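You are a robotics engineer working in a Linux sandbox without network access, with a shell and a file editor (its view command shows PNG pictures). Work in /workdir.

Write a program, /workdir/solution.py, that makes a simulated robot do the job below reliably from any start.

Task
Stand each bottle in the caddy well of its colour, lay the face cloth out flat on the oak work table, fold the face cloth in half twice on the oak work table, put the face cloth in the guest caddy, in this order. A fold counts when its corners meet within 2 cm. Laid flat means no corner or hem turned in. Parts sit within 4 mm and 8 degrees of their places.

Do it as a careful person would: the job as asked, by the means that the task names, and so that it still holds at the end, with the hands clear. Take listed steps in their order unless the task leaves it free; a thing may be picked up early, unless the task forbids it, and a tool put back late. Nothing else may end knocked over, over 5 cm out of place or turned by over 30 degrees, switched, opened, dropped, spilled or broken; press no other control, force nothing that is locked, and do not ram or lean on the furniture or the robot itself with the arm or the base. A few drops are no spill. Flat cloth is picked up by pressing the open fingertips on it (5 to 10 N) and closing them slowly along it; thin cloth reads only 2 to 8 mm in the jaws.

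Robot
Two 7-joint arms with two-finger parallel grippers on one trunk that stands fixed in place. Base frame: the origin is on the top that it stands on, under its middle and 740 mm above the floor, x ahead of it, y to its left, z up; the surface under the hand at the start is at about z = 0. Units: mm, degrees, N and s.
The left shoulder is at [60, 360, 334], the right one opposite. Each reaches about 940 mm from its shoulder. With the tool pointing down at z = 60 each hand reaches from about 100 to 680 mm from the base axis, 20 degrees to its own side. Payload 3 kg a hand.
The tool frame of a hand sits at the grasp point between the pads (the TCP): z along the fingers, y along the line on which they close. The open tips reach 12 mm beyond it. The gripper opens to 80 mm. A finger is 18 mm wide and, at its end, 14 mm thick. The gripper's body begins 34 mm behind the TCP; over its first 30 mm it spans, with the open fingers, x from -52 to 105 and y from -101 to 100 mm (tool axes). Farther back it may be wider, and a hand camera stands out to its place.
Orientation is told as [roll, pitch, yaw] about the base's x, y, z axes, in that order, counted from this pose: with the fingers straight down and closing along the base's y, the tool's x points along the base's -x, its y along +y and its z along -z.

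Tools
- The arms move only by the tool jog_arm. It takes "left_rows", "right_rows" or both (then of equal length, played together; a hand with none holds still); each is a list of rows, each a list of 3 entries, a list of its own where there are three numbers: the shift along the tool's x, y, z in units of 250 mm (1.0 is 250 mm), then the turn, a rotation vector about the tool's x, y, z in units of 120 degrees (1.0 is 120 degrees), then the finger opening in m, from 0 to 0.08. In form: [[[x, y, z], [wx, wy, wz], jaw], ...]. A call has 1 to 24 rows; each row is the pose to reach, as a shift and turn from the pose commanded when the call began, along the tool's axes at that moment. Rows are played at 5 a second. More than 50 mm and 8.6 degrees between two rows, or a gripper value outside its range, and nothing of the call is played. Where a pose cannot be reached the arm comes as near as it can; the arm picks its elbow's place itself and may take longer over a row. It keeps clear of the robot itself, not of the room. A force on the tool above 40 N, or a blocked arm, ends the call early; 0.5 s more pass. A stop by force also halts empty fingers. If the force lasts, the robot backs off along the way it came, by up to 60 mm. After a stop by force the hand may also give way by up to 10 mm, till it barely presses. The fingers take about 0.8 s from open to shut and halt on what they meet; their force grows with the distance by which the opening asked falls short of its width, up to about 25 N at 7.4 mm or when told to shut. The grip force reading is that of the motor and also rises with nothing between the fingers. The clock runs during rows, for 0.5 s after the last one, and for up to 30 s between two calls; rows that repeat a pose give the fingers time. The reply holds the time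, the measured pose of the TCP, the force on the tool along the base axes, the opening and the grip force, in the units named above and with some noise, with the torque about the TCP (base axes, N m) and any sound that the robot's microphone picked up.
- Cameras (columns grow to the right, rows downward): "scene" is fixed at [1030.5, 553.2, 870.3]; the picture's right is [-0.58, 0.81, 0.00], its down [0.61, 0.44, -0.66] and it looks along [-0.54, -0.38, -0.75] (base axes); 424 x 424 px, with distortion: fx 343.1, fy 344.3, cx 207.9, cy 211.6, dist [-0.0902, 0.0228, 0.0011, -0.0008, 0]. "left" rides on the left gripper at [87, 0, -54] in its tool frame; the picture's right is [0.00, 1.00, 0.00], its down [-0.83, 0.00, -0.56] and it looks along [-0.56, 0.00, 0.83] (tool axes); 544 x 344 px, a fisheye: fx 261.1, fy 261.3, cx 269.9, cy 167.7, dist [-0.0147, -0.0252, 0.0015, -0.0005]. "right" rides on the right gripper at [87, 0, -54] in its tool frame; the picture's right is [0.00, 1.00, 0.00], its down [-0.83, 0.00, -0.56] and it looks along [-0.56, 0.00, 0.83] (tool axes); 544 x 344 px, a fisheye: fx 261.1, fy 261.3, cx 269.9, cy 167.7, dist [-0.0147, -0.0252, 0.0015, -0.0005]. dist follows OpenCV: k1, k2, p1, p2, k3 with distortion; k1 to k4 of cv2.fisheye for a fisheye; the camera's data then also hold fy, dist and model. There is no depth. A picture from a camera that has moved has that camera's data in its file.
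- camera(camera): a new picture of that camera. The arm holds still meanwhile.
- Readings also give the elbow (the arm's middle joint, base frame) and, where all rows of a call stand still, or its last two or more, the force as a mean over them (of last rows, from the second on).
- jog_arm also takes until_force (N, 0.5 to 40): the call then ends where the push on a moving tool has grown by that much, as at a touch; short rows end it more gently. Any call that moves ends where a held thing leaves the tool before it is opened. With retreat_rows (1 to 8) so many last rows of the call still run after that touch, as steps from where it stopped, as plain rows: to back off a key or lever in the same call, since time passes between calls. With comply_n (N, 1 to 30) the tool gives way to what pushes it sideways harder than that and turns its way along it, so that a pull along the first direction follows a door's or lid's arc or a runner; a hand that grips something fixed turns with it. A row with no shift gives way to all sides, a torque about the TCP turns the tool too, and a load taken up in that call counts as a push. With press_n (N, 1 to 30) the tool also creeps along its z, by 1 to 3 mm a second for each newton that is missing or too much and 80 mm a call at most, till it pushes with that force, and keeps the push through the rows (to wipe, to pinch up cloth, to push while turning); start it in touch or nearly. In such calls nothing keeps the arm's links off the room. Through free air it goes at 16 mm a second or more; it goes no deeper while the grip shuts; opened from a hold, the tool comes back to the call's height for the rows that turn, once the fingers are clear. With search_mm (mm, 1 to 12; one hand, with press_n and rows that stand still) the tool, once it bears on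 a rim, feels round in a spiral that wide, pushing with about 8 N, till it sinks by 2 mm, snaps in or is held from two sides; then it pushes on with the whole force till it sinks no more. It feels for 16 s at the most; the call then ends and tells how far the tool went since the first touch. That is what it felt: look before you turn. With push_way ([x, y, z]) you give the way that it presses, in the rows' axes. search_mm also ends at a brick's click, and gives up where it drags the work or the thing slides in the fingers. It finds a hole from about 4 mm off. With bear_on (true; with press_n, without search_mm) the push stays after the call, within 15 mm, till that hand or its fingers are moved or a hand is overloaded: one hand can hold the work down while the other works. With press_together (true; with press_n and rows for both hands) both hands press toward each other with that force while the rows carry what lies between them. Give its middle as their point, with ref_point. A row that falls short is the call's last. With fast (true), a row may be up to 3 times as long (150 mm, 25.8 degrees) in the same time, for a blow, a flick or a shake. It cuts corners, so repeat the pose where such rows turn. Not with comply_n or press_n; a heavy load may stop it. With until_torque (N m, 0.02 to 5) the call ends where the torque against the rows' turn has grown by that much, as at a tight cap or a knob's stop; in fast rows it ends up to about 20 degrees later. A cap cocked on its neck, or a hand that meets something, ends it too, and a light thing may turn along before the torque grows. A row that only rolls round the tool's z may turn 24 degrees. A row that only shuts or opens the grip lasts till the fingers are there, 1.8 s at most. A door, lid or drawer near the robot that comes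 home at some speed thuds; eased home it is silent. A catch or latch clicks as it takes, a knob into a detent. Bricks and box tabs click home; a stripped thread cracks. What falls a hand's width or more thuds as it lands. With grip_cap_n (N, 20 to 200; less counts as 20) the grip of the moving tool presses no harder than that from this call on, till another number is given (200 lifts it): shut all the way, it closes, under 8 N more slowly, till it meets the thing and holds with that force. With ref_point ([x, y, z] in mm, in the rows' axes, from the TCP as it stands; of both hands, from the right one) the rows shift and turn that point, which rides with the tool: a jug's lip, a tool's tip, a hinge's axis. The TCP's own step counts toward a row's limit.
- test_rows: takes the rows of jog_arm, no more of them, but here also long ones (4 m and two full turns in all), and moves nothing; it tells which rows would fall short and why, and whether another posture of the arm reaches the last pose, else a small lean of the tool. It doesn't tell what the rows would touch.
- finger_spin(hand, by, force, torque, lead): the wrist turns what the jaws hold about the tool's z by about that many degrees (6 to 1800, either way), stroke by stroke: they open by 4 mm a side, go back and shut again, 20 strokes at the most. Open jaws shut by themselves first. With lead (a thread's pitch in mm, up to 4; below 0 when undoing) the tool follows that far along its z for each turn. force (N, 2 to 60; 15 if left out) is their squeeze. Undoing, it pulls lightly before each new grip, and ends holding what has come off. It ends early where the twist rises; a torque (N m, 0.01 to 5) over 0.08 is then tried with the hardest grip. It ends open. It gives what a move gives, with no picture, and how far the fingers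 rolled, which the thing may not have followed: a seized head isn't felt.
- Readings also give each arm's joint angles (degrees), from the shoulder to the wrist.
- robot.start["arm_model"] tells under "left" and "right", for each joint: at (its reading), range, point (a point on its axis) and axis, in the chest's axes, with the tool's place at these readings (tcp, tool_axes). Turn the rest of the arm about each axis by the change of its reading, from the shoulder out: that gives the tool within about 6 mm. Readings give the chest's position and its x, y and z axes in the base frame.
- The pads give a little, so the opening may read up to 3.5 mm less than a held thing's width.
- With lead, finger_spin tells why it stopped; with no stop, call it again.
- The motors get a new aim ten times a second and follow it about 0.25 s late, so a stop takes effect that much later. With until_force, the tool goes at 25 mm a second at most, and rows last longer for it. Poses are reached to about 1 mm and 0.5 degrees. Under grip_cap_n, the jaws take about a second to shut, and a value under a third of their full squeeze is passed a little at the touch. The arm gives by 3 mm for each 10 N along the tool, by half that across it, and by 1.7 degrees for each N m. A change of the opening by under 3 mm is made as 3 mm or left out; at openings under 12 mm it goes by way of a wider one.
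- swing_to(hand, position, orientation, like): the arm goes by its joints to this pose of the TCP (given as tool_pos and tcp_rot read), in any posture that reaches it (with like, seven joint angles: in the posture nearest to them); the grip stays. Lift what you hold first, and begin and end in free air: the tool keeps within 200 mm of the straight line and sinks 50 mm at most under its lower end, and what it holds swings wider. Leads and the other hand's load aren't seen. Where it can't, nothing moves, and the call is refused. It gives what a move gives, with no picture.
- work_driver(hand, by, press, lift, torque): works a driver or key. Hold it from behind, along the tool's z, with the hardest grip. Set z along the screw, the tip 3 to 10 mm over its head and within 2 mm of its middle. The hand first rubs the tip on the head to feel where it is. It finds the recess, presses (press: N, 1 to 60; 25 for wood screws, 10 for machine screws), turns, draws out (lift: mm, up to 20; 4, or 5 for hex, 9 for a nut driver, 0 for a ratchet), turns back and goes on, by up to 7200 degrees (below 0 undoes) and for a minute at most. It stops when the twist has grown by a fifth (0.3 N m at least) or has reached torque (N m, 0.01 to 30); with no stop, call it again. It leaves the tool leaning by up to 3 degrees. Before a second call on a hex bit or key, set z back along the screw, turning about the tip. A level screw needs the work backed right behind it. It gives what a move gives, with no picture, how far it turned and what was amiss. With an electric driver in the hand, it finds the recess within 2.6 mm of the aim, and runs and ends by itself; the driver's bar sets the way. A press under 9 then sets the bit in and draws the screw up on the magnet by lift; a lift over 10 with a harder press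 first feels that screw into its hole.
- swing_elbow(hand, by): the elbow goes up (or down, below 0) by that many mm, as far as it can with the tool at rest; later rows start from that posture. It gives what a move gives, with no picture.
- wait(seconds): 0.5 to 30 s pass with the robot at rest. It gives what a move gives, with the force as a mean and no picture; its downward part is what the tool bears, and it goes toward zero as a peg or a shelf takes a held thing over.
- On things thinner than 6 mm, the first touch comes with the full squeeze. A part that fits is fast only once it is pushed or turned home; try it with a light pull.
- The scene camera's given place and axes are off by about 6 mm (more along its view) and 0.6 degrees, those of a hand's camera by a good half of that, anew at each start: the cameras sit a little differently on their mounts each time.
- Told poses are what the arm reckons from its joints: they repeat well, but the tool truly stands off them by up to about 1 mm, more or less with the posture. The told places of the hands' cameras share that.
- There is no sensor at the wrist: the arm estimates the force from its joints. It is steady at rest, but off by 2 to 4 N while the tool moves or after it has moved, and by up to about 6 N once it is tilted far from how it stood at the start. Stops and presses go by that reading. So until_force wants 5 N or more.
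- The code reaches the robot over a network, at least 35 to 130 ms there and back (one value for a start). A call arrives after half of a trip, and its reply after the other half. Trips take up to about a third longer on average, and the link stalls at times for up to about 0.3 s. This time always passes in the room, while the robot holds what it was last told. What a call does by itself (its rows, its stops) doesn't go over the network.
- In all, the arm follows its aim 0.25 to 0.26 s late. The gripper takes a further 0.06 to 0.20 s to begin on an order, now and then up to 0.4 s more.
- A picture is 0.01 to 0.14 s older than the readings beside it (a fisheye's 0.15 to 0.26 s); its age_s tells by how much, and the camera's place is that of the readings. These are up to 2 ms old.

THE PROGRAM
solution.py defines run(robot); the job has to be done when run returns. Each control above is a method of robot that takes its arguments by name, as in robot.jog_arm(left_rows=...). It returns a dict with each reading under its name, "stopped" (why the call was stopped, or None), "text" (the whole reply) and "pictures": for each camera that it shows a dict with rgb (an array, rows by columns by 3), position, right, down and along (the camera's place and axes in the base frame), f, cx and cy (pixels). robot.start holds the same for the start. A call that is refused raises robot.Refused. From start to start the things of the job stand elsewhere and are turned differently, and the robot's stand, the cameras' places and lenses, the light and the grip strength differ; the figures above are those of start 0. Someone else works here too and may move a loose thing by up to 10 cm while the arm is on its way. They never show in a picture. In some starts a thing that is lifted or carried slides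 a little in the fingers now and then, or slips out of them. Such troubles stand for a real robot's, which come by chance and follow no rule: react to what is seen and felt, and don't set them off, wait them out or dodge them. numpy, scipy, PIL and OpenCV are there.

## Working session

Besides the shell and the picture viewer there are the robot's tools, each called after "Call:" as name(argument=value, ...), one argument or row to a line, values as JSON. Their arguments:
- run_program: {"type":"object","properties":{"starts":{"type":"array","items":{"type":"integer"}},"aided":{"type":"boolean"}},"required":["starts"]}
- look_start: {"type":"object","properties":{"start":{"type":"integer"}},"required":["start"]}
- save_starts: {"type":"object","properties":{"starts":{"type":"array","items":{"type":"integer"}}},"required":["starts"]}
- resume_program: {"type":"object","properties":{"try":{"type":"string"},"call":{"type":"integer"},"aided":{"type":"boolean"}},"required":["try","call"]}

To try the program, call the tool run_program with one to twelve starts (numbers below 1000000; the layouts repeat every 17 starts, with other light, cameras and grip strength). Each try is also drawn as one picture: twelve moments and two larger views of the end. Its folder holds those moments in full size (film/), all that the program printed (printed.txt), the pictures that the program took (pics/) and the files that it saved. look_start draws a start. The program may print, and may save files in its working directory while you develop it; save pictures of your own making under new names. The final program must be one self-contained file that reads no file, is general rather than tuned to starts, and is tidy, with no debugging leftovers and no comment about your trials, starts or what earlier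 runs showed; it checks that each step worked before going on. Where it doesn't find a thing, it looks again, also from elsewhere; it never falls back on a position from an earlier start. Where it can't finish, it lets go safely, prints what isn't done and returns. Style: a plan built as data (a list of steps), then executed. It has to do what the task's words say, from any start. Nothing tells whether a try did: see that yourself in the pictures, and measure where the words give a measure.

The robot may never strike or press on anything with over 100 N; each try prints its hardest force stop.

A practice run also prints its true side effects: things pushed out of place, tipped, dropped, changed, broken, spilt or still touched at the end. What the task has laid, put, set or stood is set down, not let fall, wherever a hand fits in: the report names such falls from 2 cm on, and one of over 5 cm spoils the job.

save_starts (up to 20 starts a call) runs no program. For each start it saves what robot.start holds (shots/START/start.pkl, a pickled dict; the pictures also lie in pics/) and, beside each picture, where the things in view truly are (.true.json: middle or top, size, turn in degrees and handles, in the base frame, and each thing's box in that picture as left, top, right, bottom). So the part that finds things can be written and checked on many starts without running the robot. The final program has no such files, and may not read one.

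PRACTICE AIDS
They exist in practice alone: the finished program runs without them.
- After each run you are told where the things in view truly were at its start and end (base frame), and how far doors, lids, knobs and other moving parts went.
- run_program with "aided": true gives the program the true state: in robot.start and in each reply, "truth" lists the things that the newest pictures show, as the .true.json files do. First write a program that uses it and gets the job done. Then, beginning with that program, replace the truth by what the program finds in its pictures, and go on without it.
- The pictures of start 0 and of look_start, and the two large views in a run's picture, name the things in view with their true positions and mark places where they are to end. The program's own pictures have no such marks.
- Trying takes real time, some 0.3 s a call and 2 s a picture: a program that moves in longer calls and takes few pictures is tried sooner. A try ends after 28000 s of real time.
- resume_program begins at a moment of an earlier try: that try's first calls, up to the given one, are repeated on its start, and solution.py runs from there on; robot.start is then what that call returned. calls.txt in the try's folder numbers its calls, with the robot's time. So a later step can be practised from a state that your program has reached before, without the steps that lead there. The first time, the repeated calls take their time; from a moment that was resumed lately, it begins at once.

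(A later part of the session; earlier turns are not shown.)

View /tmp/a.png

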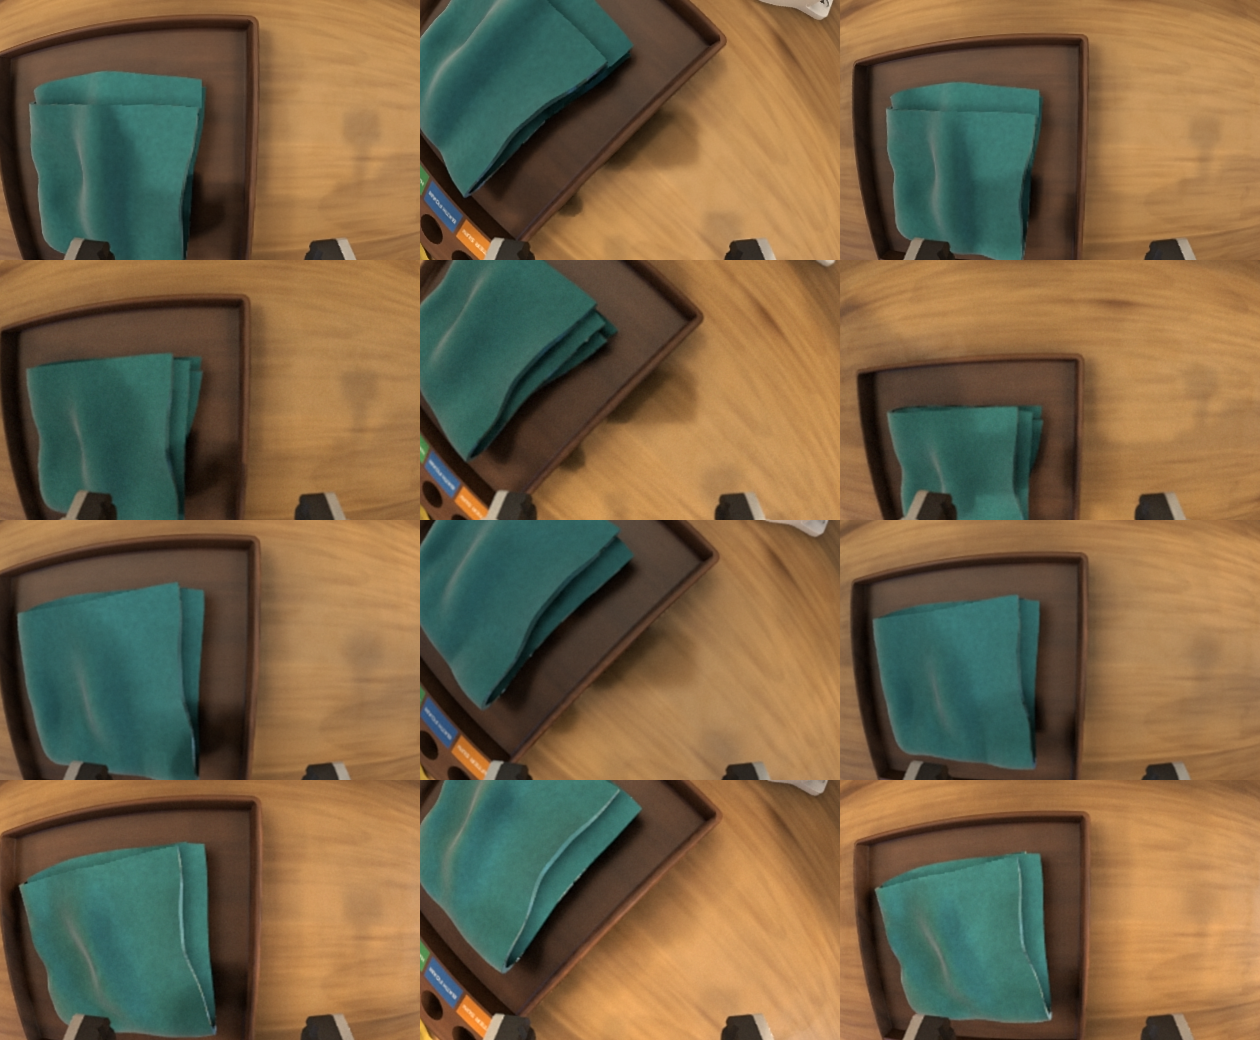

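```bash
cd /workdir; ls; ls dev; wc -l src/*.py; cat dev/mk.sh; cat src/80_clothwork.py
```

```text
__pycache__
dev
pics
runs
shots
solution.py
src
src_020
src_old
start0
base.py
c1.py
c2.py
c3.py
c4.py
c5.py
c6.py
cad.py
cam0.py
cl.py
core0.py
devlog.py
e1.py
e2.py
e3.py
e4.py
ext.py
f1.py
hook.py
l1.py
lg.sh
lib0.py
m1.py
mk.sh
moved.py
multi.py
none.py
off.py
s1.py
s2.py
s3.py
s4.py
s5.py
s6.py
sheet.py
st.py
t1.py
t2.py
t3.py
t4.py
t5.py
t6.py
t7.py
t8.py
ts.py
tt.py
  129 src/10_head.py
  123 src/20_view.py
  142 src/30_caddy.py
  183 src/40_bottle.py
  103 src/50_cloth.py
  134 src/60_rig.py
  255 src/70_job.py
  306 src/80_clothwork.py
   57 src/90_plan.py
 1432 total
#!/bin/bash
cd /workdir; { cat src/*.py dev/hook.py; for n in "$@"; do cat dev/$n.py; done; } > solution.py; python3 -m py_compile solution.py


# ---------------------------------------------------------------- the job: the cloth

@dataclass
class Nip:
    """A way to pinch up an edge of cloth."""
    opening: float
    outside: float          # how far beyond the edge the outer finger comes down
    tilt: float             # roll that puts the outer finger lower
    scoop: float            # 1: the inner finger keeps its place while the jaws close; 0: both move alike


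TOP_LAYER = Nip(42, 14, 0, 0)
ONE_LAYER = Nip(36, 4, 4, 1)
TWO_LAYERS = Nip(48, 4, 9, 1)
SPINE = Nip(36, 6, 0, 0)
CORNER = Nip(48, 10, 0, 0)
WORK_X, WORK_BESIDE = 420.0, 350.0      # where the cloth is worked on: ahead of the robot and beside the caddy's middle
WAIT_BESIDE = 240.0                     # where the folded cloth lies beside the bay's middle before it goes in
HEM_INSET = 18.0
P = dict(left=28, right=34, thin=6, off=7, wide=-1, z=28, arc=80, short2=30, off2=2, share=0.44, twist=0, z2=38, arc2=80, high=75, end=-6, back=28, low=36, nip=SPINE, rel=-0.3)


@dataclass
class Edge:
    """A place on an edge of the cloth, and how a hand comes to it."""
    point: np.ndarray
    inward: np.ndarray
    yaw: float
    pitch: float = 0.0

    def tool(self, nip, z):
        side = np.sign(heading(self.yaw + 90) @ self.inward)
        p = pose(self.point + (nip.opening / 2 - nip.outside) * self.inward, z, self.yaw, self.pitch, side * nip.tilt)
        p[:2] -= 12 * axes(p)[:2, 2]
        return p


def hem_edges(run):
    """The places for both hands near the ends of an anticlockwise stretch of the rim."""
    along = unit(run[-1] - run[0])
    ends = [run[np.argmin(np.abs((run - end) @ along - way * HEM_INSET))] for end, way in ((run[0], 1), (run[-1], -1))]
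    right, left = sorted(ends, key=lambda end: end[1])
    return {"left": Edge(left, across(along), bearing(right - left)), "right": Edge(right, across(along), bearing(left - right))}


def arc(start, end, height, count=14):
    """Poses along a bow from one pose to another."""
    t = np.linspace(0, 1, count + 1)[1:, None]
    change = np.concatenate([end[:5] - start[:5], [wrap(end[5] - start[5])]])
    return start + change * (0.5 * t + 0.25 * (1 - np.cos(np.pi * t))) + np.sin(np.pi * t) * [0, 0, height, 0, 0, 0]


class ClothWork:
    def __init__(self, rig, bottles):
        self.rig, self.bottles = rig, bottles
        self.outline = None
        self.expected = None                    # where its middle should be after the last move
        self.last_held = np.full(2, np.inf)
        self.spreads = 0
        self.empty_nips = 0

    @property
    def caddy(self):
        return self.bottles.caddy

    @property
    def work_y(self):
        return self.caddy.bay[1] + WORK_BESIDE

    @property
    def waiting_place(self):
        return self.caddy.point(-BAY_BEHIND, WAIT_BESIDE)

    # ------------------------------------------------------------ looking

    def survey(self, z=6.0):
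        """Trace the cloth from above, moving the camera until all of it shows."""
        places = [] if self.expected is None else [self.expected]
        places += [(340, self.work_y - 60), (540, self.work_y), (400, 300), self.caddy.bay]
        for _ in range(6):
            if not places:
                break
            x, y = places.pop(0)
            lookout = pose((max(x + 20, 340), y), 320, 0, 17)
            while stretch("right", lookout) > STRETCH[1] - 20:
                lookout[:2] -= 10 * heading(azimuth("right", lookout))
            outline = trace_cloth(self.rig.look_from("right", lookout), z)
            if outline and outline.whole:
                self.outline, self.expected = outline, outline.middle
                return outline
            if outline:
                places.insert(0, outline.middle + 40 * unit(outline.middle - (x, y)))
        raise Failure("the cloth was not found")

    def found(self):
        return self.outline is not None

    def lies_flat(self):
        """Whether it is spread out, and that where both hands can fold it."""
        if not self.survey().is_rectangle(CLOTH_SIDE, CLOTH_SIDE, 13, 19):
            return False
        edges, ends = self.first_fold_way()
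        return self.can_nip(edges, ONE_LAYER) and all(self.within_reach(hand, 64, end) for hand, end in ends.items())

    def is_halved(self):
        ok = self.survey(10).is_rectangle(CLOTH_SIDE / 2, CLOTH_SIDE + 4, 14, 16)
        gaps("FOLD1", ok)
        return ok

    def is_quartered(self):
        ok = self.survey(15).is_rectangle(156, 156, 17, 20)
        gaps("FOLD2", ok)
        return ok

    def is_beside_caddy(self):
        return self.is_quartered() and length(self.outline.middle - self.waiting_place) < 30

    def is_in_caddy(self):
        ok = self.survey(20).is_rectangle(156, 156, 22, 26)
        gaps("STOWED", ok, self.outline.middle - self.caddy.bay)
        return ok and self.caddy.in_bay(self.outline.rim).all()

    # ------------------------------------------------------------ handling

    def within_reach(self, hand, opening, *poses):
        obstacles = np.concatenate([self.bottles.obstacles(None), self.caddy.rims()])
        return reaches(hand, *poses) and all(hand_room(p, opening, obstacles) > 2 for p in poses)

    def can_nip(self, edges, nip):
        return all(self.within_reach(hand, nip.opening, edge.tool(nip, 15), edge.tool(nip, 110)) for hand, edge in edges.items())

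    def come_down(self, goals, opening, thickness):
        """Bring the open fingertips onto the cloth, having looked that it still lies where it lay."""
        rig = self.rig
        if len(goals) == 1:
            rig.make_way_for(*goals)
        rig.travel({hand: at_level(goal, 110) for hand, goal in goals.items()}, 110, jaw=opening)
        watcher = "right" if "right" in goals else "left"
        if not self.outline.still_there(rig.look(watcher), goals[watcher][:2]):
            raise Setback("the cloth has been moved")
        rig.move({hand: at_level(goal, thickness + 22) for hand, goal in goals.items()})
        for hand, goal in goals.items():
            rig.touch(hand, at_level(goal, 8), 5, 4)

    def pinch(self, edges, nip, thickness):
        rig = self.rig
        self.come_down({hand: edge.tool(nip, 0) for hand, edge in edges.items()}, nip.opening, thickness)
        openings = [nip.opening] * 4 + list(np.arange(nip.opening - 4, 13, -4)) + [0] * 3
        follow = [nip.scoop * (nip.opening - max(opening, 10)) / 2 for opening in openings]
        tracks = {hand: [(shifted(rig.pose(hand), by * edge.inward), opening) for by, opening in zip(follow, openings)]
                  for hand, edge in edges.items()}
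        if not rig.play(tracks, press_n=7):
            rig.grip(edges, 0)
        note("nip", [(round(float(rig.pose(h)[2]), 1), rig.width(h)) for h in edges])
        if min(rig.width(hand) for hand in edges) < 2:
            self.empty_nips += 1
            raise Setback("the fingers closed on nothing")
        self.empty_nips = 0

    def release(self, outward, opening):
        """Open so that the inner finger stays where it is, and lift the hand."""
        rig = self.rig
        openings = list(np.arange(20, opening + 1, 11)) + [opening] * 2
        rig.play({hand: [(shifted(rig.pose(hand), (jaw - rig.width(hand)) / 2 * way), jaw) for jaw in openings]
                  for hand, way in outward.items()})
        rig.move({hand: raised(rig.pose(hand), 70) for hand in outward}, step=25)

    def slide(self, point, way, goal, new_way):
        """Press on the cloth at a point and slide it to a goal, turning the direction `way` on it to `new_way`."""
        rig = self.rig
        options = [(hand, pose(point, 20, way + turn, pitch), pose(goal, 20, way + turn + wrap(new_way - way), pitch))
                   for pitch in (0, 20) for turn in (0, 180, 90, -90) for hand in HANDS]
        for hand, start, end in options:
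            if self.within_reach(hand, 80, *np.linspace(start, end, 12)):
                break
        else:
            raise Setback("the cloth cannot be slid")
        note("slide", hand, start, end)
        start[:2] -= 12 * axes(start)[:2, 2]
        end[:2] -= 12 * axes(end)[:2, 2]
        self.come_down({hand: start}, 80, 30)
        self.expected = self.expected + goal - point
        rig.move({hand: at_level(end, rig.pose(hand)[2])}, step=15, press_n=4, rest=1)
        rig.move({hand: at_level(end, 110)})

    def lay_out(self, grips, far, way, hanging):
        """Lift the cloth until it hangs free, and lay it down by drawing it along a way until its held end is at `far`.

        `grips` gives each hand's place beside that end, and its yaw.
        """
        rig = self.rig
        path = [(-0.86, 1.13), (-0.96, 1.06), (-0.93, 0.95), (-0.71, 0.7), (-0.43, 0.41), (-0.14, 0.13), (0.0, 0.0)]
        poses = {hand: [pose(far + aside * across(way) + along * hanging * way, 24 + up * hanging, yaw) for along, up in path]
                 for hand, (aside, yaw) in grips.items()}
        self.expected = far - 0.46 * hanging * way
        rig.move({hand: at_level(rig.pose(hand), 120) for hand in grips}, step=25)
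        rig.move({hand: poses[hand][0] for hand in grips}, step=30, rest=3)
        rig.move({hand: poses[hand][1:] for hand in grips}, step=25, rest=2)
        self.release({hand: way for hand in grips}, 64)

    # ------------------------------------------------------------ spreading

    def draw_out_by_hem(self, shortest, longest):
        """Lay the cloth out by the nearest hem, or slide that to where both hands reach it. False if neither can be done."""
        nip = (TOP_LAYER, TWO_LAYERS)[self.empty_nips % 2]
        for hem in sorted(self.outline.hems(shortest, longest), key=lambda run: run[:, 0].mean()):
            edges = hem_edges(hem)
            inward = edges["left"].inward
            note("hem", hem[0], hem[-1], self.can_nip(edges, nip))
            if self.can_nip(edges, nip):
                self.pinch(edges, nip, 25)
                span = length(hem[-1] - hem[0])
                aside = (CLOTH_SIDE if abs(span - CLOTH_SIDE) < 36 else span) / 2 - 20
                self.lay_out({"left": (aside, -90), "right": (-aside, 90)}, np.array([640.0, self.work_y]), heading(0), 280)
                return True
            if ((self.outline.rim - hem[0]) @ inward).max() < 0.65 * CLOTH_SIDE:
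                self.slide((hem[0] + hem[-1]) / 2 + 50 * inward, bearing(inward), np.array([WORK_X, self.work_y]), 0.0)
                return True
        return False

    def draw_out_by_corner(self):
        """Hang the cloth up by the corner that juts out most and draw it out along its diagonal."""
        outline, options = self.outline, []
        nip = (CORNER, TWO_LAYERS)[self.empty_nips % 2]
        for k in outline.corners():
            point, inward = outline.rim[k], outline.inward(12)[k]
            for hand, turn, pitch, way in itertools.product(HANDS, (90, -90), (0, 20), (45, -45)):
                edge = Edge(point, inward, bearing(inward) + turn, pitch)
                far, yaw = np.array([510.0, self.work_y]) + 185 * heading(way), way + 180 + turn
                if self.can_nip({hand: edge}, nip) and reaches(hand, pose(far, 24, yaw), pose(far - 380 * heading(way), 440, yaw)):
                    merit = length(point - outline.middle) - pitch / 4 - 0.02 * abs(wrist_turn(hand, edge.tool(nip, 0)))
                    options.append((merit - 60 * (length(point - self.last_held) < 60), hand, edge, far, way, yaw))
        if not options:
            raise Setback("no corner of the cloth is within reach")
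        _, hand, edge, far, way, yaw = max(options, key=lambda option: option[0])
        note("corner", hand, edge.point, edge.yaw, way, "cloth")
        self.last_held = edge.point
        self.pinch({hand: edge}, nip, 25)
        self.lay_out({hand: (0.0, yaw)}, far, heading(way), 395)
        self.last_held = far + 25 * heading(way)

    def spread(self):
        """Draw the cloth out: by a whole hem if one shows, else by any long edge, and now and then by a corner."""
        self.spreads += 1
        if self.spreads % 5 == 0 or not (self.draw_out_by_hem(264, 318) or self.draw_out_by_hem(190, 350)):
            self.draw_out_by_corner()

    # ------------------------------------------------------------ folding and stowing

    def first_fold_way(self):
        """Where both hands take the far hem, and their poses where they let it go over the near hem."""
        near_right, far_right, far_left, near_left = self.outline.quad()[0]
        ends = {hand: pose(edge.point + P[hand] * edge.inward + (P["off"] + P["wide"] * (1 if hand == "left" else -1)) * across(edge.inward), P["z"], edge.yaw)
                for hand, edge in hem_edges(self.outline.run(near_left, near_right)).items()}
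        return hem_edges(self.outline.run(far_right, far_left)), ends

    def fold_once(self):
        """Fold the far hem onto the near one."""
        rig = self.rig
        edges, ends = self.first_fold_way()
        self.pinch(edges, ONE_LAYER, 8)
        way = heading(ends["right"][5] + 90)
        ends = {hand: shifted(end, -P["thin"] * (rig.width(hand) < 3.6) * way) for hand, end in ends.items()}
        self.expected = self.expected + CLOTH_SIDE / 4 * way
        rig.move({hand: arc(rig.pose(hand), ends[hand], P["arc"]) for hand in HANDS}, rest=2)
        self.release({hand: way for hand in HANDS}, 64)

    def fold_again(self):
        """Fold the right end onto the left one."""
        rig = self.rig
        near_right, far_right, far_left, near_left = self.outline.quad()[0]
        start, end = (near + P["share"] * (far - near) for near, far in ((near_right, far_right), (near_left, far_left)))
        way = unit(end - start)
        self.pinch({"right": Edge(start, way, bearing(way) - 90)}, TWO_LAYERS, 14)
        goal = pose(end - P["short2"] * way - P["off2"] * across(way), P["z2"], bearing(way) - 90 + P["twist"])
        self.expected = self.expected + CLOTH_SIDE / 4 * way
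        rig.move({"right": arc(rig.pose("right"), goal, P["arc2"])}, rest=2)
        self.release({"right": way}, 75)

    def slide_to_caddy(self):
        """Slide the folded cloth beside the bay, square to it."""
        self.bottles.follow_caddy()
        near_right, far_right, far_left, near_left = corners = self.outline.quad()[0]
        self.slide(corners.mean(0), bearing(far_right + far_left - near_right - near_left), self.waiting_place, self.caddy.yaw)

    def stow(self):
        """Draw the folded cloth low over the wall by its spine.

        Drawing rolls the upper half toward the spine, so the hand ends with a short push back.
        """
        rig, left = self.rig, heading(self.caddy.yaw + 90)
        corners = self.outline.quad()[0]
        self.pinch({"right": Edge(corners[:2].mean(0), left, self.caddy.yaw, 20)}, P["nip"], 30)
        peek(rig, "NIP", rig.pose("right")[2], rig.width("right"))
        here = rig.pose("right")
        there = shifted(here, self.caddy.bay - corners.mean(0) + P["end"] * left)
        high, low = P["high"], P["low"]
        path = [(here, -10, high), (there, 70, high), (there, 20, 0.5 * high + 20), (there, 0, low)]
        self.expected = self.caddy.bay
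        rig.move({"right": [at_level(shifted(p, aside * left), z) for p, aside, z in path]}, step=15, rest=2)
        peek(rig, "LAID")
        rig.move({"right": at_level(shifted(there, P["back"] * left), low)}, step=6, rest=2)
        peek(rig, "BACK")
        self.release({"right": P["rel"] * left}, 53)
```

```bash
cd /workdir; cat src/90_plan.py; cat dev/hook.py; cat dev/base.py; cat dev/s6.py; cat dev/s4.py
```

```text
# ---------------------------------------------------------------- the plan

@dataclass
class Step:
    name: str
    action: Callable
    holds: Callable         # looks whether the step's result holds
    tries: int


def make_plan(rig):
    bottles = BottleWork(rig)
    cloth = ClothWork(rig, bottles)
    count = len(HUES)
    return [
        Step("find the caddy", bottles.find_the_caddy, bottles.found_caddy, 3),
        *(Step(f"stand bottle {n} of {count} in its well", bottles.stand_a_bottle, partial(bottles.have_stood, n), 10)
          for n in range(1, count + 1)),
        Step("look over the wells", bottles.look_over_wells, partial(bottles.have_stood, count), 4),
        Step("find the cloth", cloth.survey, cloth.found, 4),
        Step("lay the cloth out flat", cloth.spread, cloth.lies_flat, 18),
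        Step("fold the cloth in half", cloth.fold_once, cloth.is_halved, 5),
        Step("fold it in half again", cloth.fold_again, cloth.is_quartered, 5),
        Step("slide it beside the caddy", cloth.slide_to_caddy, cloth.is_beside_caddy, 5),
        Step("put it in the caddy", cloth.stow, cloth.is_in_caddy, 4),
        Step("take the hands clear", rig.park, rig.parked, 3),
    ]


def run(robot):
    """Work through the plan. Where a step's result doesn't hold, go on from the last result that still does."""
    rig = Rig(robot)
    plan, done = make_plan(rig), 0
    try:
        while done < len(plan):
            step = plan[done]
            if not step.tries:
                raise Failure(f"no success with: {step.name}")
            step.tries -= 1
            try:
                step.action()
            except Setback as setback:
                print(f"{step.name}: {setback}")
                note("SETBACK", step.name, setback)
                rig.let_go()
            if step.holds():
                done += 1
                continue
            note("AGAIN", step.name)
            while done and not plan[done - 1].holds():
                done -= 1
        print("The job is done.")
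    except (Failure, Setback, robot.Refused) as trouble:
        rig.let_go()
        print(f"Stopped: {trouble}. Not done: " + "; ".join(step.name for step in plan[done:]) + ".")


import pickle as _pk, time as _tm
np.set_printoptions(precision=2, suppress=True, linewidth=200)
_T0 = _tm.time()
_NAMES = dict(orange='after sun', blue='bath foam', green='hand wash', pink='bath salts', purple='shampoo')
_LOG = open('log.txt', 'w')
_RIG = [None]; _N = [0]; _C = [0]
def truth(name):
    out = {}
    for t in _RIG[0].state.get('truth') or []:
        if t['name'] == name: out.update(t)
    return out
def note(*a):
    r = _RIG[0]
    extra = ''
    for x in a:
        if isinstance(x, str) and x in _NAMES:
            t = truth(_NAMES[x] + ' bottle')
            if t: extra = f"TRUE {t['centre'][:2]} {t['foot_top_z'][0]} tilt {t['tilt']}"
        if isinstance(x, str) and x == 'cloth':
            t = truth('face cloth')
            if t: extra = f"TRUE {[[int(v) for v in c] for c in t['own_corners']]} top {t['top_z']} open {t['lies_open']}"
    print(f"[{r.state['t']:.0f}s w{_tm.time() - _T0:.0f} c{_C[0]} p{_N[0]}]", *[round(float(x), 2) if isinstance(x, (float, np.floating)) else x for x in a], extra, file=_LOG, flush=True)
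_init, _call = Rig.__init__, Rig.call
def _init2(self, robot):
    _RIG[0] = self; _init(self, robot)
def _call2(self, control, **k):
    rep = _call(self, control, **k); _C[0] += 1
    if control == 'camera':
        _N[0] += 1
        cam = k['camera']; pic = dict(rep['pictures'][cam])
        if cam != 'scene': pic.update(opening=self.width(cam), mount=self.mount[cam], gains=self.gains[cam], pose=self.pose(cam), hand=cam)
        _pk.dump((pic, rep.get('truth')), open(f'p{_N[0]:03d}.pkl', 'wb'))
        cv2.imwrite(f'my_p{_N[0]:03d}.png', pic['rgb'][:, :, ::-1])
    odd = [l for l in rep['text'].split('\n') if not l.startswith(('left_', 'right_', 't:', 'chest', 'left j', 'right j')) and 'changed by as much as was asked' not in l and 'stops so far' not in l and l.strip()]
    if odd and control != 'camera': note('!', control, [o[:230] for o in odd])
    return rep
Rig.__init__, Rig.call = _init2, _call2

import os
START = int(os.getcwd().split('start')[-1].split('_')[0]) if 'start' in os.getcwd() else 0
def gaps(tag, *a):
    t = truth('face cloth')
    if not t: return note(tag, *a)
    c = np.array(t['own_corners'], float); bay = truth('guest caddy').get('top', [0, 0, 0])
    g = [c[1] - c[0], c[2] - c[3]] if tag == 'FOLD1' else list(c[1:] - c[0]) + [round(max(length(p[:2] - q[:2]) for p in c for q in c))]
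    note(tag, *g, '|', *a, *(['mid', np.array(t['centre'][:2]) - bay[:2], 'bay', bay[:2], 'top', t['top_z']] if tag == 'STOWED' else []))
WORK_BESIDE = 315.0
def peek(r, tag, *a, cam='right'):
    r.call('camera', camera=cam); gaps(tag, *a)
def own(): return np.array(truth('face cloth')['own_corners'], float)
def prepare(robot):
    rig = Rig(robot); job = BottleWork(rig); cloth = ClothWork(rig, job)
    job.find_the_caddy(); cloth.survey()
    for _ in range(4):
        cloth.spread()
        if cloth.lies_flat(): break
    cloth.fold_once(); cloth.is_halved(); cloth.fold_again(); cloth.is_quartered()
    return rig, job, cloth
def stroke(self, height, opening, by, k):
    rig, left = self.rig, heading(self.caddy.yaw + 90)
    start = pose(self.outline.middle + (40 - opening / 2) * left, 5 + height + 14.4, self.caddy.yaw, 20)
    start[:2] -= 12 * axes(start)[:2, 2]
    rig.travel({"right": at_level(start, 70)}, 70, jaw=opening, rest=1)
    rig.move({"right": start}, step=10, rest=2)
    f = rig.state['right_force']
    rig.move({"right": shifted(start, by * left)}, step=3, rest=2)
    rig.move({"right": at_level(shifted(start, by * left), 70)}, step=15, rest=1)
    peek(rig, f"T_S{k}", f)
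def closeups(self):
    rig = self.rig
    c = self.outline.quad()[0][3]
    for p in (pose(c + (70, 0), 130, 0, 20), pose(c + (60, 60), 110, 45, 20), pose(c + (20, 0), 160, 0, 20)):
        rig.travel({"right": p}, 110, jaw=80); peek(rig, "CLOSE")
def run(robot):
    P.update(dict(left=27, right=32, off=9, off2=2, short2=32, back=22, low=32, nip=SPINE, high=78, end=-6, rel=-0.3))
    rig, job, cloth = prepare(robot)
    opening = [0, 50][START % 2]
    note('VAR', opening)
    cloth.slide_to_caddy(); cloth.is_beside_caddy(); cloth.stow(); cloth.is_in_caddy(); closeups(cloth)
    for k, h in enumerate((23, 20, 17, 14)):
        stroke(cloth, h, opening, 8, k)
    closeups(cloth)
def run(robot):
    P.update(dict(left=27, right=32, off=9, off2=2, short2=30, back=22, low=32, nip=SPINE, high=78, end=-6))
    rig, job, cloth = prepare(robot)
    V = [dict(rel=-0.3), dict(rel=0.3)][START % 2]
    P.update(V); note('VAR', V)
    cloth.slide_to_caddy(); cloth.is_beside_caddy(); cloth.stow(); cloth.is_in_caddy()
```

```bash
cd /workdir; cat src/10_head.py src/20_view.py src/50_cloth.py
```

```text
"""Stand five bottles in their caddy wells, then spread, fold and stow a face cloth.

Units are mm and degrees in the base frame. A pose is [x, y, z, roll, pitch, yaw].
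"""
import itertools
import math
from contextlib import suppress
from dataclasses import dataclass
from functools import partial
from typing import Callable

import cv2
import numpy as np
from scipy.optimize import least_squares, linear_sum_assignment
from scipy.spatial.transform import Rotation

HANDS = ("left", "right")
SHOULDER = {"left": np.array([60.0, 360.0, 334.0]), "right": np.array([60.0, -360.0, 334.0])}
STRETCH = (240.0, 700.0)                        # usable distance from shoulder to wrist
WRIST_MIDDLE = {"left": -45.0, "right": 45.0}   # yaw against the arm's direction in the middle of the wrist's range
TOOL_DOWN = np.diag([-1.0, 1.0, -1.0])
GRIPPER_BODY = np.array([(-52.0, -101.0, -150.0), (105.0, 101.0, -34.0)])      # a box in the tool's axes
UP = np.array([0.0, 0.0, 1.0])
TABLE_AREA = (110.0, 750.0, -640.0, 620.0)      # x and y limits of the searched table top

HUES = {"orange": 28.0, "green": 106.0, "blue": 215.0, "purple": 290.0, "pink": 352.0}
CLOTH_HUE = 172.0
OAK = np.array([1.0, 0.73, 0.46])               # red, green and blue of oak under even light

BOTTLE_RADIUS = 13.7
TALL_BOTTLE = (58.0, 78.0, 10.0)                # height of the body, whole height, radius of the cap
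BOTTLE_SHAPES = {"pink": (44.0, 64.0, 10.0)}
WELL_PITCH, WELL_RADIUS, WELL_TOP, CADDY_FLOOR = 44.0, 14.7, 28.0, 5.0
LABEL_BEHIND, BAY_BEHIND = 32.0, 155.0          # from the row of wells to the labels and the cloth bay
CADDY_HALF_WIDTH, CADDY_BEHIND, CADDY_AHEAD = 116.0, 267.0, 28.0
CLOTH_SIDE = 300.0


class Failure(Exception):
    """A step that cannot be done."""


class Setback(Exception):
    """An attempt that went wrong and is worth another."""


# ---------------------------------------------------------------- geometry

def pose(xy, z, yaw=0.0, pitch=0.0, roll=0.0):
    return np.array([xy[0], xy[1], z, roll, pitch, yaw], float)


def axes(p):
    return Rotation.from_euler("xyz", p[3:], degrees=True).as_matrix() @ TOOL_DOWN


def heading(angle):
    return np.array([math.cos(math.radians(angle)), math.sin(math.radians(angle))])


def bearing(v):
    return math.degrees(math.atan2(v[1], v[0]))


def wrap(angle, period=360.0):
    return (angle + period / 2) % period - period / 2


def length(v):
    return float(np.linalg.norm(v))


def unit(v):
    return np.asarray(v, float) / max(length(v), 1e-9)


def across(v):
    """A level direction turned a quarter to the left."""
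    return np.array([-v[1], v[0]])


def circle(count):
    angles = np.linspace(0, 2 * np.pi, count, endpoint=False)
    return np.stack([np.cos(angles), np.sin(angles)], -1)


def at_height(xy, z):
    xy = np.asarray(xy, float)
    return np.concatenate([xy, np.broadcast_to(z, xy.shape[:-1])[..., None]], -1)


def stretch(hand, p):
    """Distance from the shoulder to the wrist's centre at a tool pose."""
    along = axes(p)[:, 2]
    to_shoulder = SHOULDER[hand] - (p[:3] - 207 * along)
    axial = to_shoulder @ along
    return math.hypot(axial, length(to_shoulder - axial * along) - 88)


def azimuth(hand, p):
    return bearing(p[:2] - SHOULDER[hand][:2])


def wrist_turn(hand, p):
    """How far a pose turns the wrist from the middle of its range."""
    return wrap(p[5] - azimuth(hand, p) - WRIST_MIDDLE[hand])


def reaches(hand, *poses):
    return all(STRETCH[0] <= stretch(hand, p) <= STRETCH[1] and abs(wrist_turn(hand, p)) < 155 for p in poses)


def hand_room(p, opening, points):
    """Distance from the fingers and the gripper's body to the nearest of some points."""
    local = (points - p[:3]) @ axes(p)
    fingers = np.array([(-10, -opening / 2 - 20, -34), (10, opening / 2 + 20, 12)])
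    return min(np.linalg.norm(local - np.clip(local, *box), axis=1).min(initial=99.0) for box in (fingers, GRIPPER_BODY))


def at_level(p, z):
    return np.array([p[0], p[1], z, *p[3:]])


def shifted(p, by):
    return p + [*by, 0, 0, 0, 0]


def raised(p, by):
    return p + [0, 0, by, 0, 0, 0]


# ---------------------------------------------------------------- pictures

def sample(image, pixels):
    """Interpolated values of an image at an array of pixel positions."""
    flat = pixels.reshape(-1, 2).astype(np.float32)
    rows = np.pad(flat, ((0, -len(flat) % 1024), (0, 0))).reshape(-1, 1024, 2)
    values = cv2.remap(image, rows[..., 0], rows[..., 1], cv2.INTER_LINEAR)
    return values.reshape(-1, *image.shape[2:])[:len(flat)].reshape(*pixels.shape[:-1], *image.shape[2:])


def ramp(values, low, high):
    return np.clip((values - low) / (high - low), 0.0, 1.0)


def oak_gains(rgb):
    """Channel gains that take a camera's colour cast out, from the oak in a picture."""
    hue, saturation, value = cv2.split(cv2.cvtColor(cv2.blur(rgb, (5, 5)).astype(np.float32), cv2.COLOR_RGB2HSV))
    oak = (hue > 18) & (hue < 45) & (saturation > 0.35) & (value > 70) & (value < 245)
    if oak.sum() < 500:
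        return np.ones(3)
    colours = rgb[oak] + 1.0
    return (OAK / np.median(colours / colours[:, :1], axis=0)) ** 0.8


class View:
    """A hand camera's picture. `mount` corrects the camera's told place: a shift and a turn in its own axes."""

    def __init__(self, picture, mount, gains, opening):
        self.picture = picture
        self.focal = np.array([picture["f"], picture["fy"]], float)
        self.middle = np.array([picture["cx"], picture["cy"]], float)
        self.lens = np.array(picture["dist"], float)
        self.remount(mount)
        self.rgb = cv2.GaussianBlur(picture["rgb"].astype(np.float32), (0, 0), 0.7)
        self.log = np.log(self.rgb + 8)
        balanced = self.rgb * np.asarray(gains, np.float32)
        self.hue, self.saturation, self.value = cv2.split(cv2.cvtColor(balanced, cv2.COLOR_RGB2HSV))
        self.glare = ramp(self.rgb.max(2), 225, 250)
        self.clear = self._clear_of_hand(opening)

    def remount(self, mount):
        told = Rotation.from_matrix([self.picture[k] for k in ("right", "down", "along")]).as_matrix()
        self.origin = np.array(self.picture["position"], float) + told.T @ mount[:3]
        self.frame = Rotation.from_rotvec(mount[3:], degrees=True).as_matrix() @ told

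    def _clear_of_hand(self, opening):
        """1 inside the lens's circle where neither the fingers nor the gripper's body show."""
        v, u = np.indices(self.hue.shape)
        u, v = (u - self.middle[0]) / self.focal[0], (v - self.middle[1]) / self.focal[1]
        aside = np.abs(u) - opening / 215
        fingers = (v > 0.24) & (aside > -0.05) & (aside < 0.17 + 1.2 * (v - 0.24))
        return ((np.hypot(u, v) < 1.0) & (v < 0.53 - 0.17 * u * u) & ~fingers).astype(np.float32)

    def _bend(self, angle):
        a2 = np.minimum(angle, 1.35) ** 2
        return 1 + a2 * (self.lens[0] + a2 * (self.lens[1] + a2 * (self.lens[2] + a2 * self.lens[3])))

    def project(self, points):
        local = (np.asarray(points, float) - self.origin) @ self.frame.T
        aside = np.hypot(local[..., 0], local[..., 1]) + 1e-9
        angle = np.arctan2(aside, local[..., 2])
        return local[..., :2] * (angle * self._bend(angle) / aside)[..., None] * self.focal + self.middle

    def rays(self, pixels):
        flat = (np.asarray(pixels, float) - self.middle) / self.focal
        bent = np.hypot(flat[..., 0], flat[..., 1]) + 1e-9
        angle = bent
        for _ in range(6):
            angle = bent / self._bend(angle)
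        return np.concatenate([flat * (np.sin(angle) / bent)[..., None], np.cos(angle)[..., None]], -1) @ self.frame

    def on_level(self, pixels, z):
        rays = self.rays(pixels)
        return self.origin[:2] + rays[..., :2] * ((z - self.origin[2]) / np.minimum(rays[..., 2:], -1e-3))

    def at(self, image, points):
        return sample(image, self.project(points))

    def tinted(self, hue, spread, saturation):
        near = ramp(np.abs(wrap(self.hue - hue)), spread + 5, spread - 5)
        vivid = self.saturation / (saturation * (1 - 0.4 * self.glare))
        return near * ramp(vivid, 0.6, 1.2) * ramp(self.value, 15, 30) * self.clear

    def evidence(self, colour):
        """How much each pixel looks like a bottle's colour, the cloth or bare oak, from 0 to 1."""
        if colour == "cloth":
            return self.tinted(CLOTH_HUE, 27, 0.17)
        if colour == "oak":
            return self.tinted(34 + 10 * self.glare, 20 + 10 * self.glare, 0.27)
        if colour == "orange":
            warmth = self.log[..., 0] - self.log[..., 2]
            brown = (np.abs(wrap(self.hue - 30)) < 18) & (self.saturation > 0.3) & (self.clear > 0)
            oak = np.percentile(warmth[brown], 60) if brown.any() else 0.8
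            return ramp(warmth - oak, 0.2, 0.55) * self.tinted(24 + 8 * self.glare, 16 + 8 * self.glare, 0.4)
        spread, saturation = {"green": (38, 0.28), "blue": (18, 0.33), "purple": (35, 0.22), "pink": (17, 0.22)}[colour]
        return self.tinted(HUES[colour], spread, saturation)


class Grid:
    """A raster on the table: rows run along x, columns along y."""

    def __init__(self, area, cell):
        self.corner, self.cell = np.array([area[0], area[2]], float), cell
        xs, ys = np.arange(area[0], area[1], cell), np.arange(area[2], area[3], cell)
        self.xy = np.stack(np.meshgrid(xs, ys, indexing="ij"), -1)

    def place(self, pixels):
        return self.corner + np.asarray(pixels, float)[..., ::-1] * self.cell

    def at(self, image, xy):
        return sample(image.astype(np.float32), ((np.asarray(xy, float) - self.corner) / self.cell)[..., ::-1])

    def peak(self, score):
        return self.xy[np.unravel_index(np.argmax(score), score.shape)], float(score.max())


def steepest(profiles):
    """Sub-sample index and size of the largest value in each row."""
    best = np.clip(profiles.argmax(1), 1, profiles.shape[1] - 2)
    before, peak, after = (profiles[np.arange(len(best)), best + k] for k in (-1, 0, 1))
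    return best + np.clip(0.5 * (before - after) / np.minimum(before - 2 * peak + after, -1e-9), -1, 1), peak


# ---------------------------------------------------------------- the cloth

@dataclass
class Outline:
    rim: np.ndarray         # points round the cloth, anticlockwise and 2 mm apart
    whole: bool             # all of it was in view

    @property
    def middle(self):
        moments = cv2.moments(self.rim.astype(np.float32))
        return np.array([moments["m10"], moments["m01"]]) / moments["m00"]

    def inward(self, span=4):
        along = np.roll(self.rim, -span, 0) - np.roll(self.rim, span, 0)
        return along[:, ::-1] * [-1, 1] / (np.linalg.norm(along, axis=1, keepdims=True) + 1e-9)

    def corners(self):
        """Indices of the points where the rim juts out, the sharpest first."""
        chord = (np.roll(self.rim, -10, 0) + np.roll(self.rim, 10, 0)) / 2
        jut = ((chord - self.rim) * self.inward(10)).sum(1)
        peaks = np.flatnonzero((jut > 6) & (jut >= np.max([np.roll(jut, k) for k in range(-8, 9)], axis=0)))
        return peaks[np.argsort(-jut[peaks])]

    def run(self, start, end):
        """The rim anticlockwise from one place to another."""
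        a, b = (np.linalg.norm(self.rim - place, axis=1).argmin() for place in (start, end))
        return np.vstack([start, np.roll(self.rim, -a, 0)[1:(b - a) % len(self.rim)], end])

    def hems(self, shortest, longest):
        """Stretches of the rim that run nearly straight from corner to corner."""
        found = []
        for start, end in itertools.permutations(self.rim[self.corners()], 2):
            run = self.run(start, end)
            if shortest < length(end - start) < longest and np.abs((run - start) @ across(unit(end - start))).max() < 20:
                found.append(run)
        return found

    def _meeting(self, corner, ways, near, far):
        """Where the lines meet that fit the rim on both sides of a rough corner."""
        normals, offsets = [], []
        for way in ways:
            along, aside = (self.rim - corner) @ way, (self.rim - corner) @ across(way)
            on = (along > near) & (along < far) & (np.abs(aside) < np.minimum(along, 35))
            slope, offset = np.polyfit(along[on], aside[on], 1) if on.sum() > 8 else (0.0, 0.0)
            normals.append(across(way) - np.clip(slope, -0.4, 0.4) * way)
            offsets.append(offset)
        return corner + np.linalg.solve(normals, offsets)

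    def quad(self):
        """Its corners if it is four-sided (near right, far right, far left, near left), and how far it is from that."""
        centre, _, angle = cv2.minAreaRect(self.rim.astype(np.float32))
        ways = [heading(wrap(angle, 90.0) + turn) for turn in (0, 90, 180, 270)]
        half = [((self.rim - centre) @ way).max() for way in ways]
        corners = np.array([self._meeting(centre - half[k] * ways[k] - half[k - 3] * ways[k - 3], (ways[k], ways[k - 3]), 20, 70)
                            for k in range(4)])
        off_sides = max(abs(cv2.pointPolygonTest(corners.astype(np.float32), tuple(point), True)) for point in self.rim)
        off_corners = np.linalg.norm(corners[:, None] - self.rim, axis=2).min(1).max()
        return corners, max(off_sides, off_corners)

    def is_rectangle(self, depth, width, slack, rough):
        """Whether its sides have these lengths, and the rim keeps within `rough` of them."""
        corners, misfit = self.quad()
        sides = np.linalg.norm(np.roll(corners, -1, 0) - corners, axis=1)
        note("quad", corners.round(1).tolist(), sides, misfit, "cloth")
        return misfit < rough and bool((np.abs(sides - [depth, width] * 2) < slack).all())

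    def still_there(self, view, point):
        """Whether a picture shows the rim near a point where this outline has it."""
        near = np.linalg.norm(self.rim - point, axis=1) < 110
        inner, outer = (at_height(self.rim + d * self.inward(), 8.0)[near] for d in (14, -14))
        seen = (view.at(view.clear, inner) > 0.9) & (view.at(view.clear, outer) > 0.9)
        cloth = view.evidence("cloth")
        agreed = (view.at(cloth, inner) > 0.3) & (view.at(cloth, outer) < 0.5)
        note("there", seen.sum(), agreed[seen].sum())
        return agreed[seen].sum() >= 0.5 * seen.sum()


def evenly(loop, step=2.0):
    """A closed line, smoothed a little and with its points evenly spaced."""
    loop = np.mean([np.roll(loop, k, 0) for k in (-1, 0, 1)], axis=0)
    loop = np.vstack([loop, loop[:1]])
    way = np.concatenate([[0], np.cumsum(np.linalg.norm(np.diff(loop, axis=0), axis=1))])
    return np.stack([np.interp(np.arange(0, way[-1], step), way, column) for column in loop.T], -1)


def trace_cloth(view, z):
    """The outline of the cloth, taken to lie at height z, or None."""
    grid = Grid(TABLE_AREA, 2.0)
    mask = (cv2.blur(view.at(view.evidence("cloth"), at_height(grid.xy, z)), (3, 3)) > 0.5).astype(np.uint8)
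    mask = cv2.morphologyEx(cv2.morphologyEx(mask, cv2.MORPH_OPEN, np.ones((3, 3))), cv2.MORPH_CLOSE, np.ones((7, 7)))
    contour = max(cv2.findContours(mask, cv2.RETR_EXTERNAL, cv2.CHAIN_APPROX_NONE)[0], key=cv2.contourArea, default=None)
    if contour is None or cv2.contourArea(contour) * grid.cell ** 2 < 4000:
        return None
    rim = grid.place(contour[:, 0])
    rough = Outline(evenly(rim if cv2.contourArea(rim.astype(np.float32), True) > 0 else rim[::-1]), False)
    steps = np.arange(-7.0, 5.1, 0.5)
    lines = at_height(rough.rim[:, None] + rough.inward()[:, None] * steps[:, None], z)
    teal = view.at(view.rgb @ np.float32([-1.0, 0.5, 0.5]), lines)
    index, _ = steepest(np.gradient(cv2.blur(teal, (5, 3)), axis=1))
    rim = rough.rim + rough.inward() * (steps[0] + 0.5 * index)[:, None]
    return Outline(evenly(rim), bool((view.at(view.clear, lines[:, 0]) > 0.5).all()))
```

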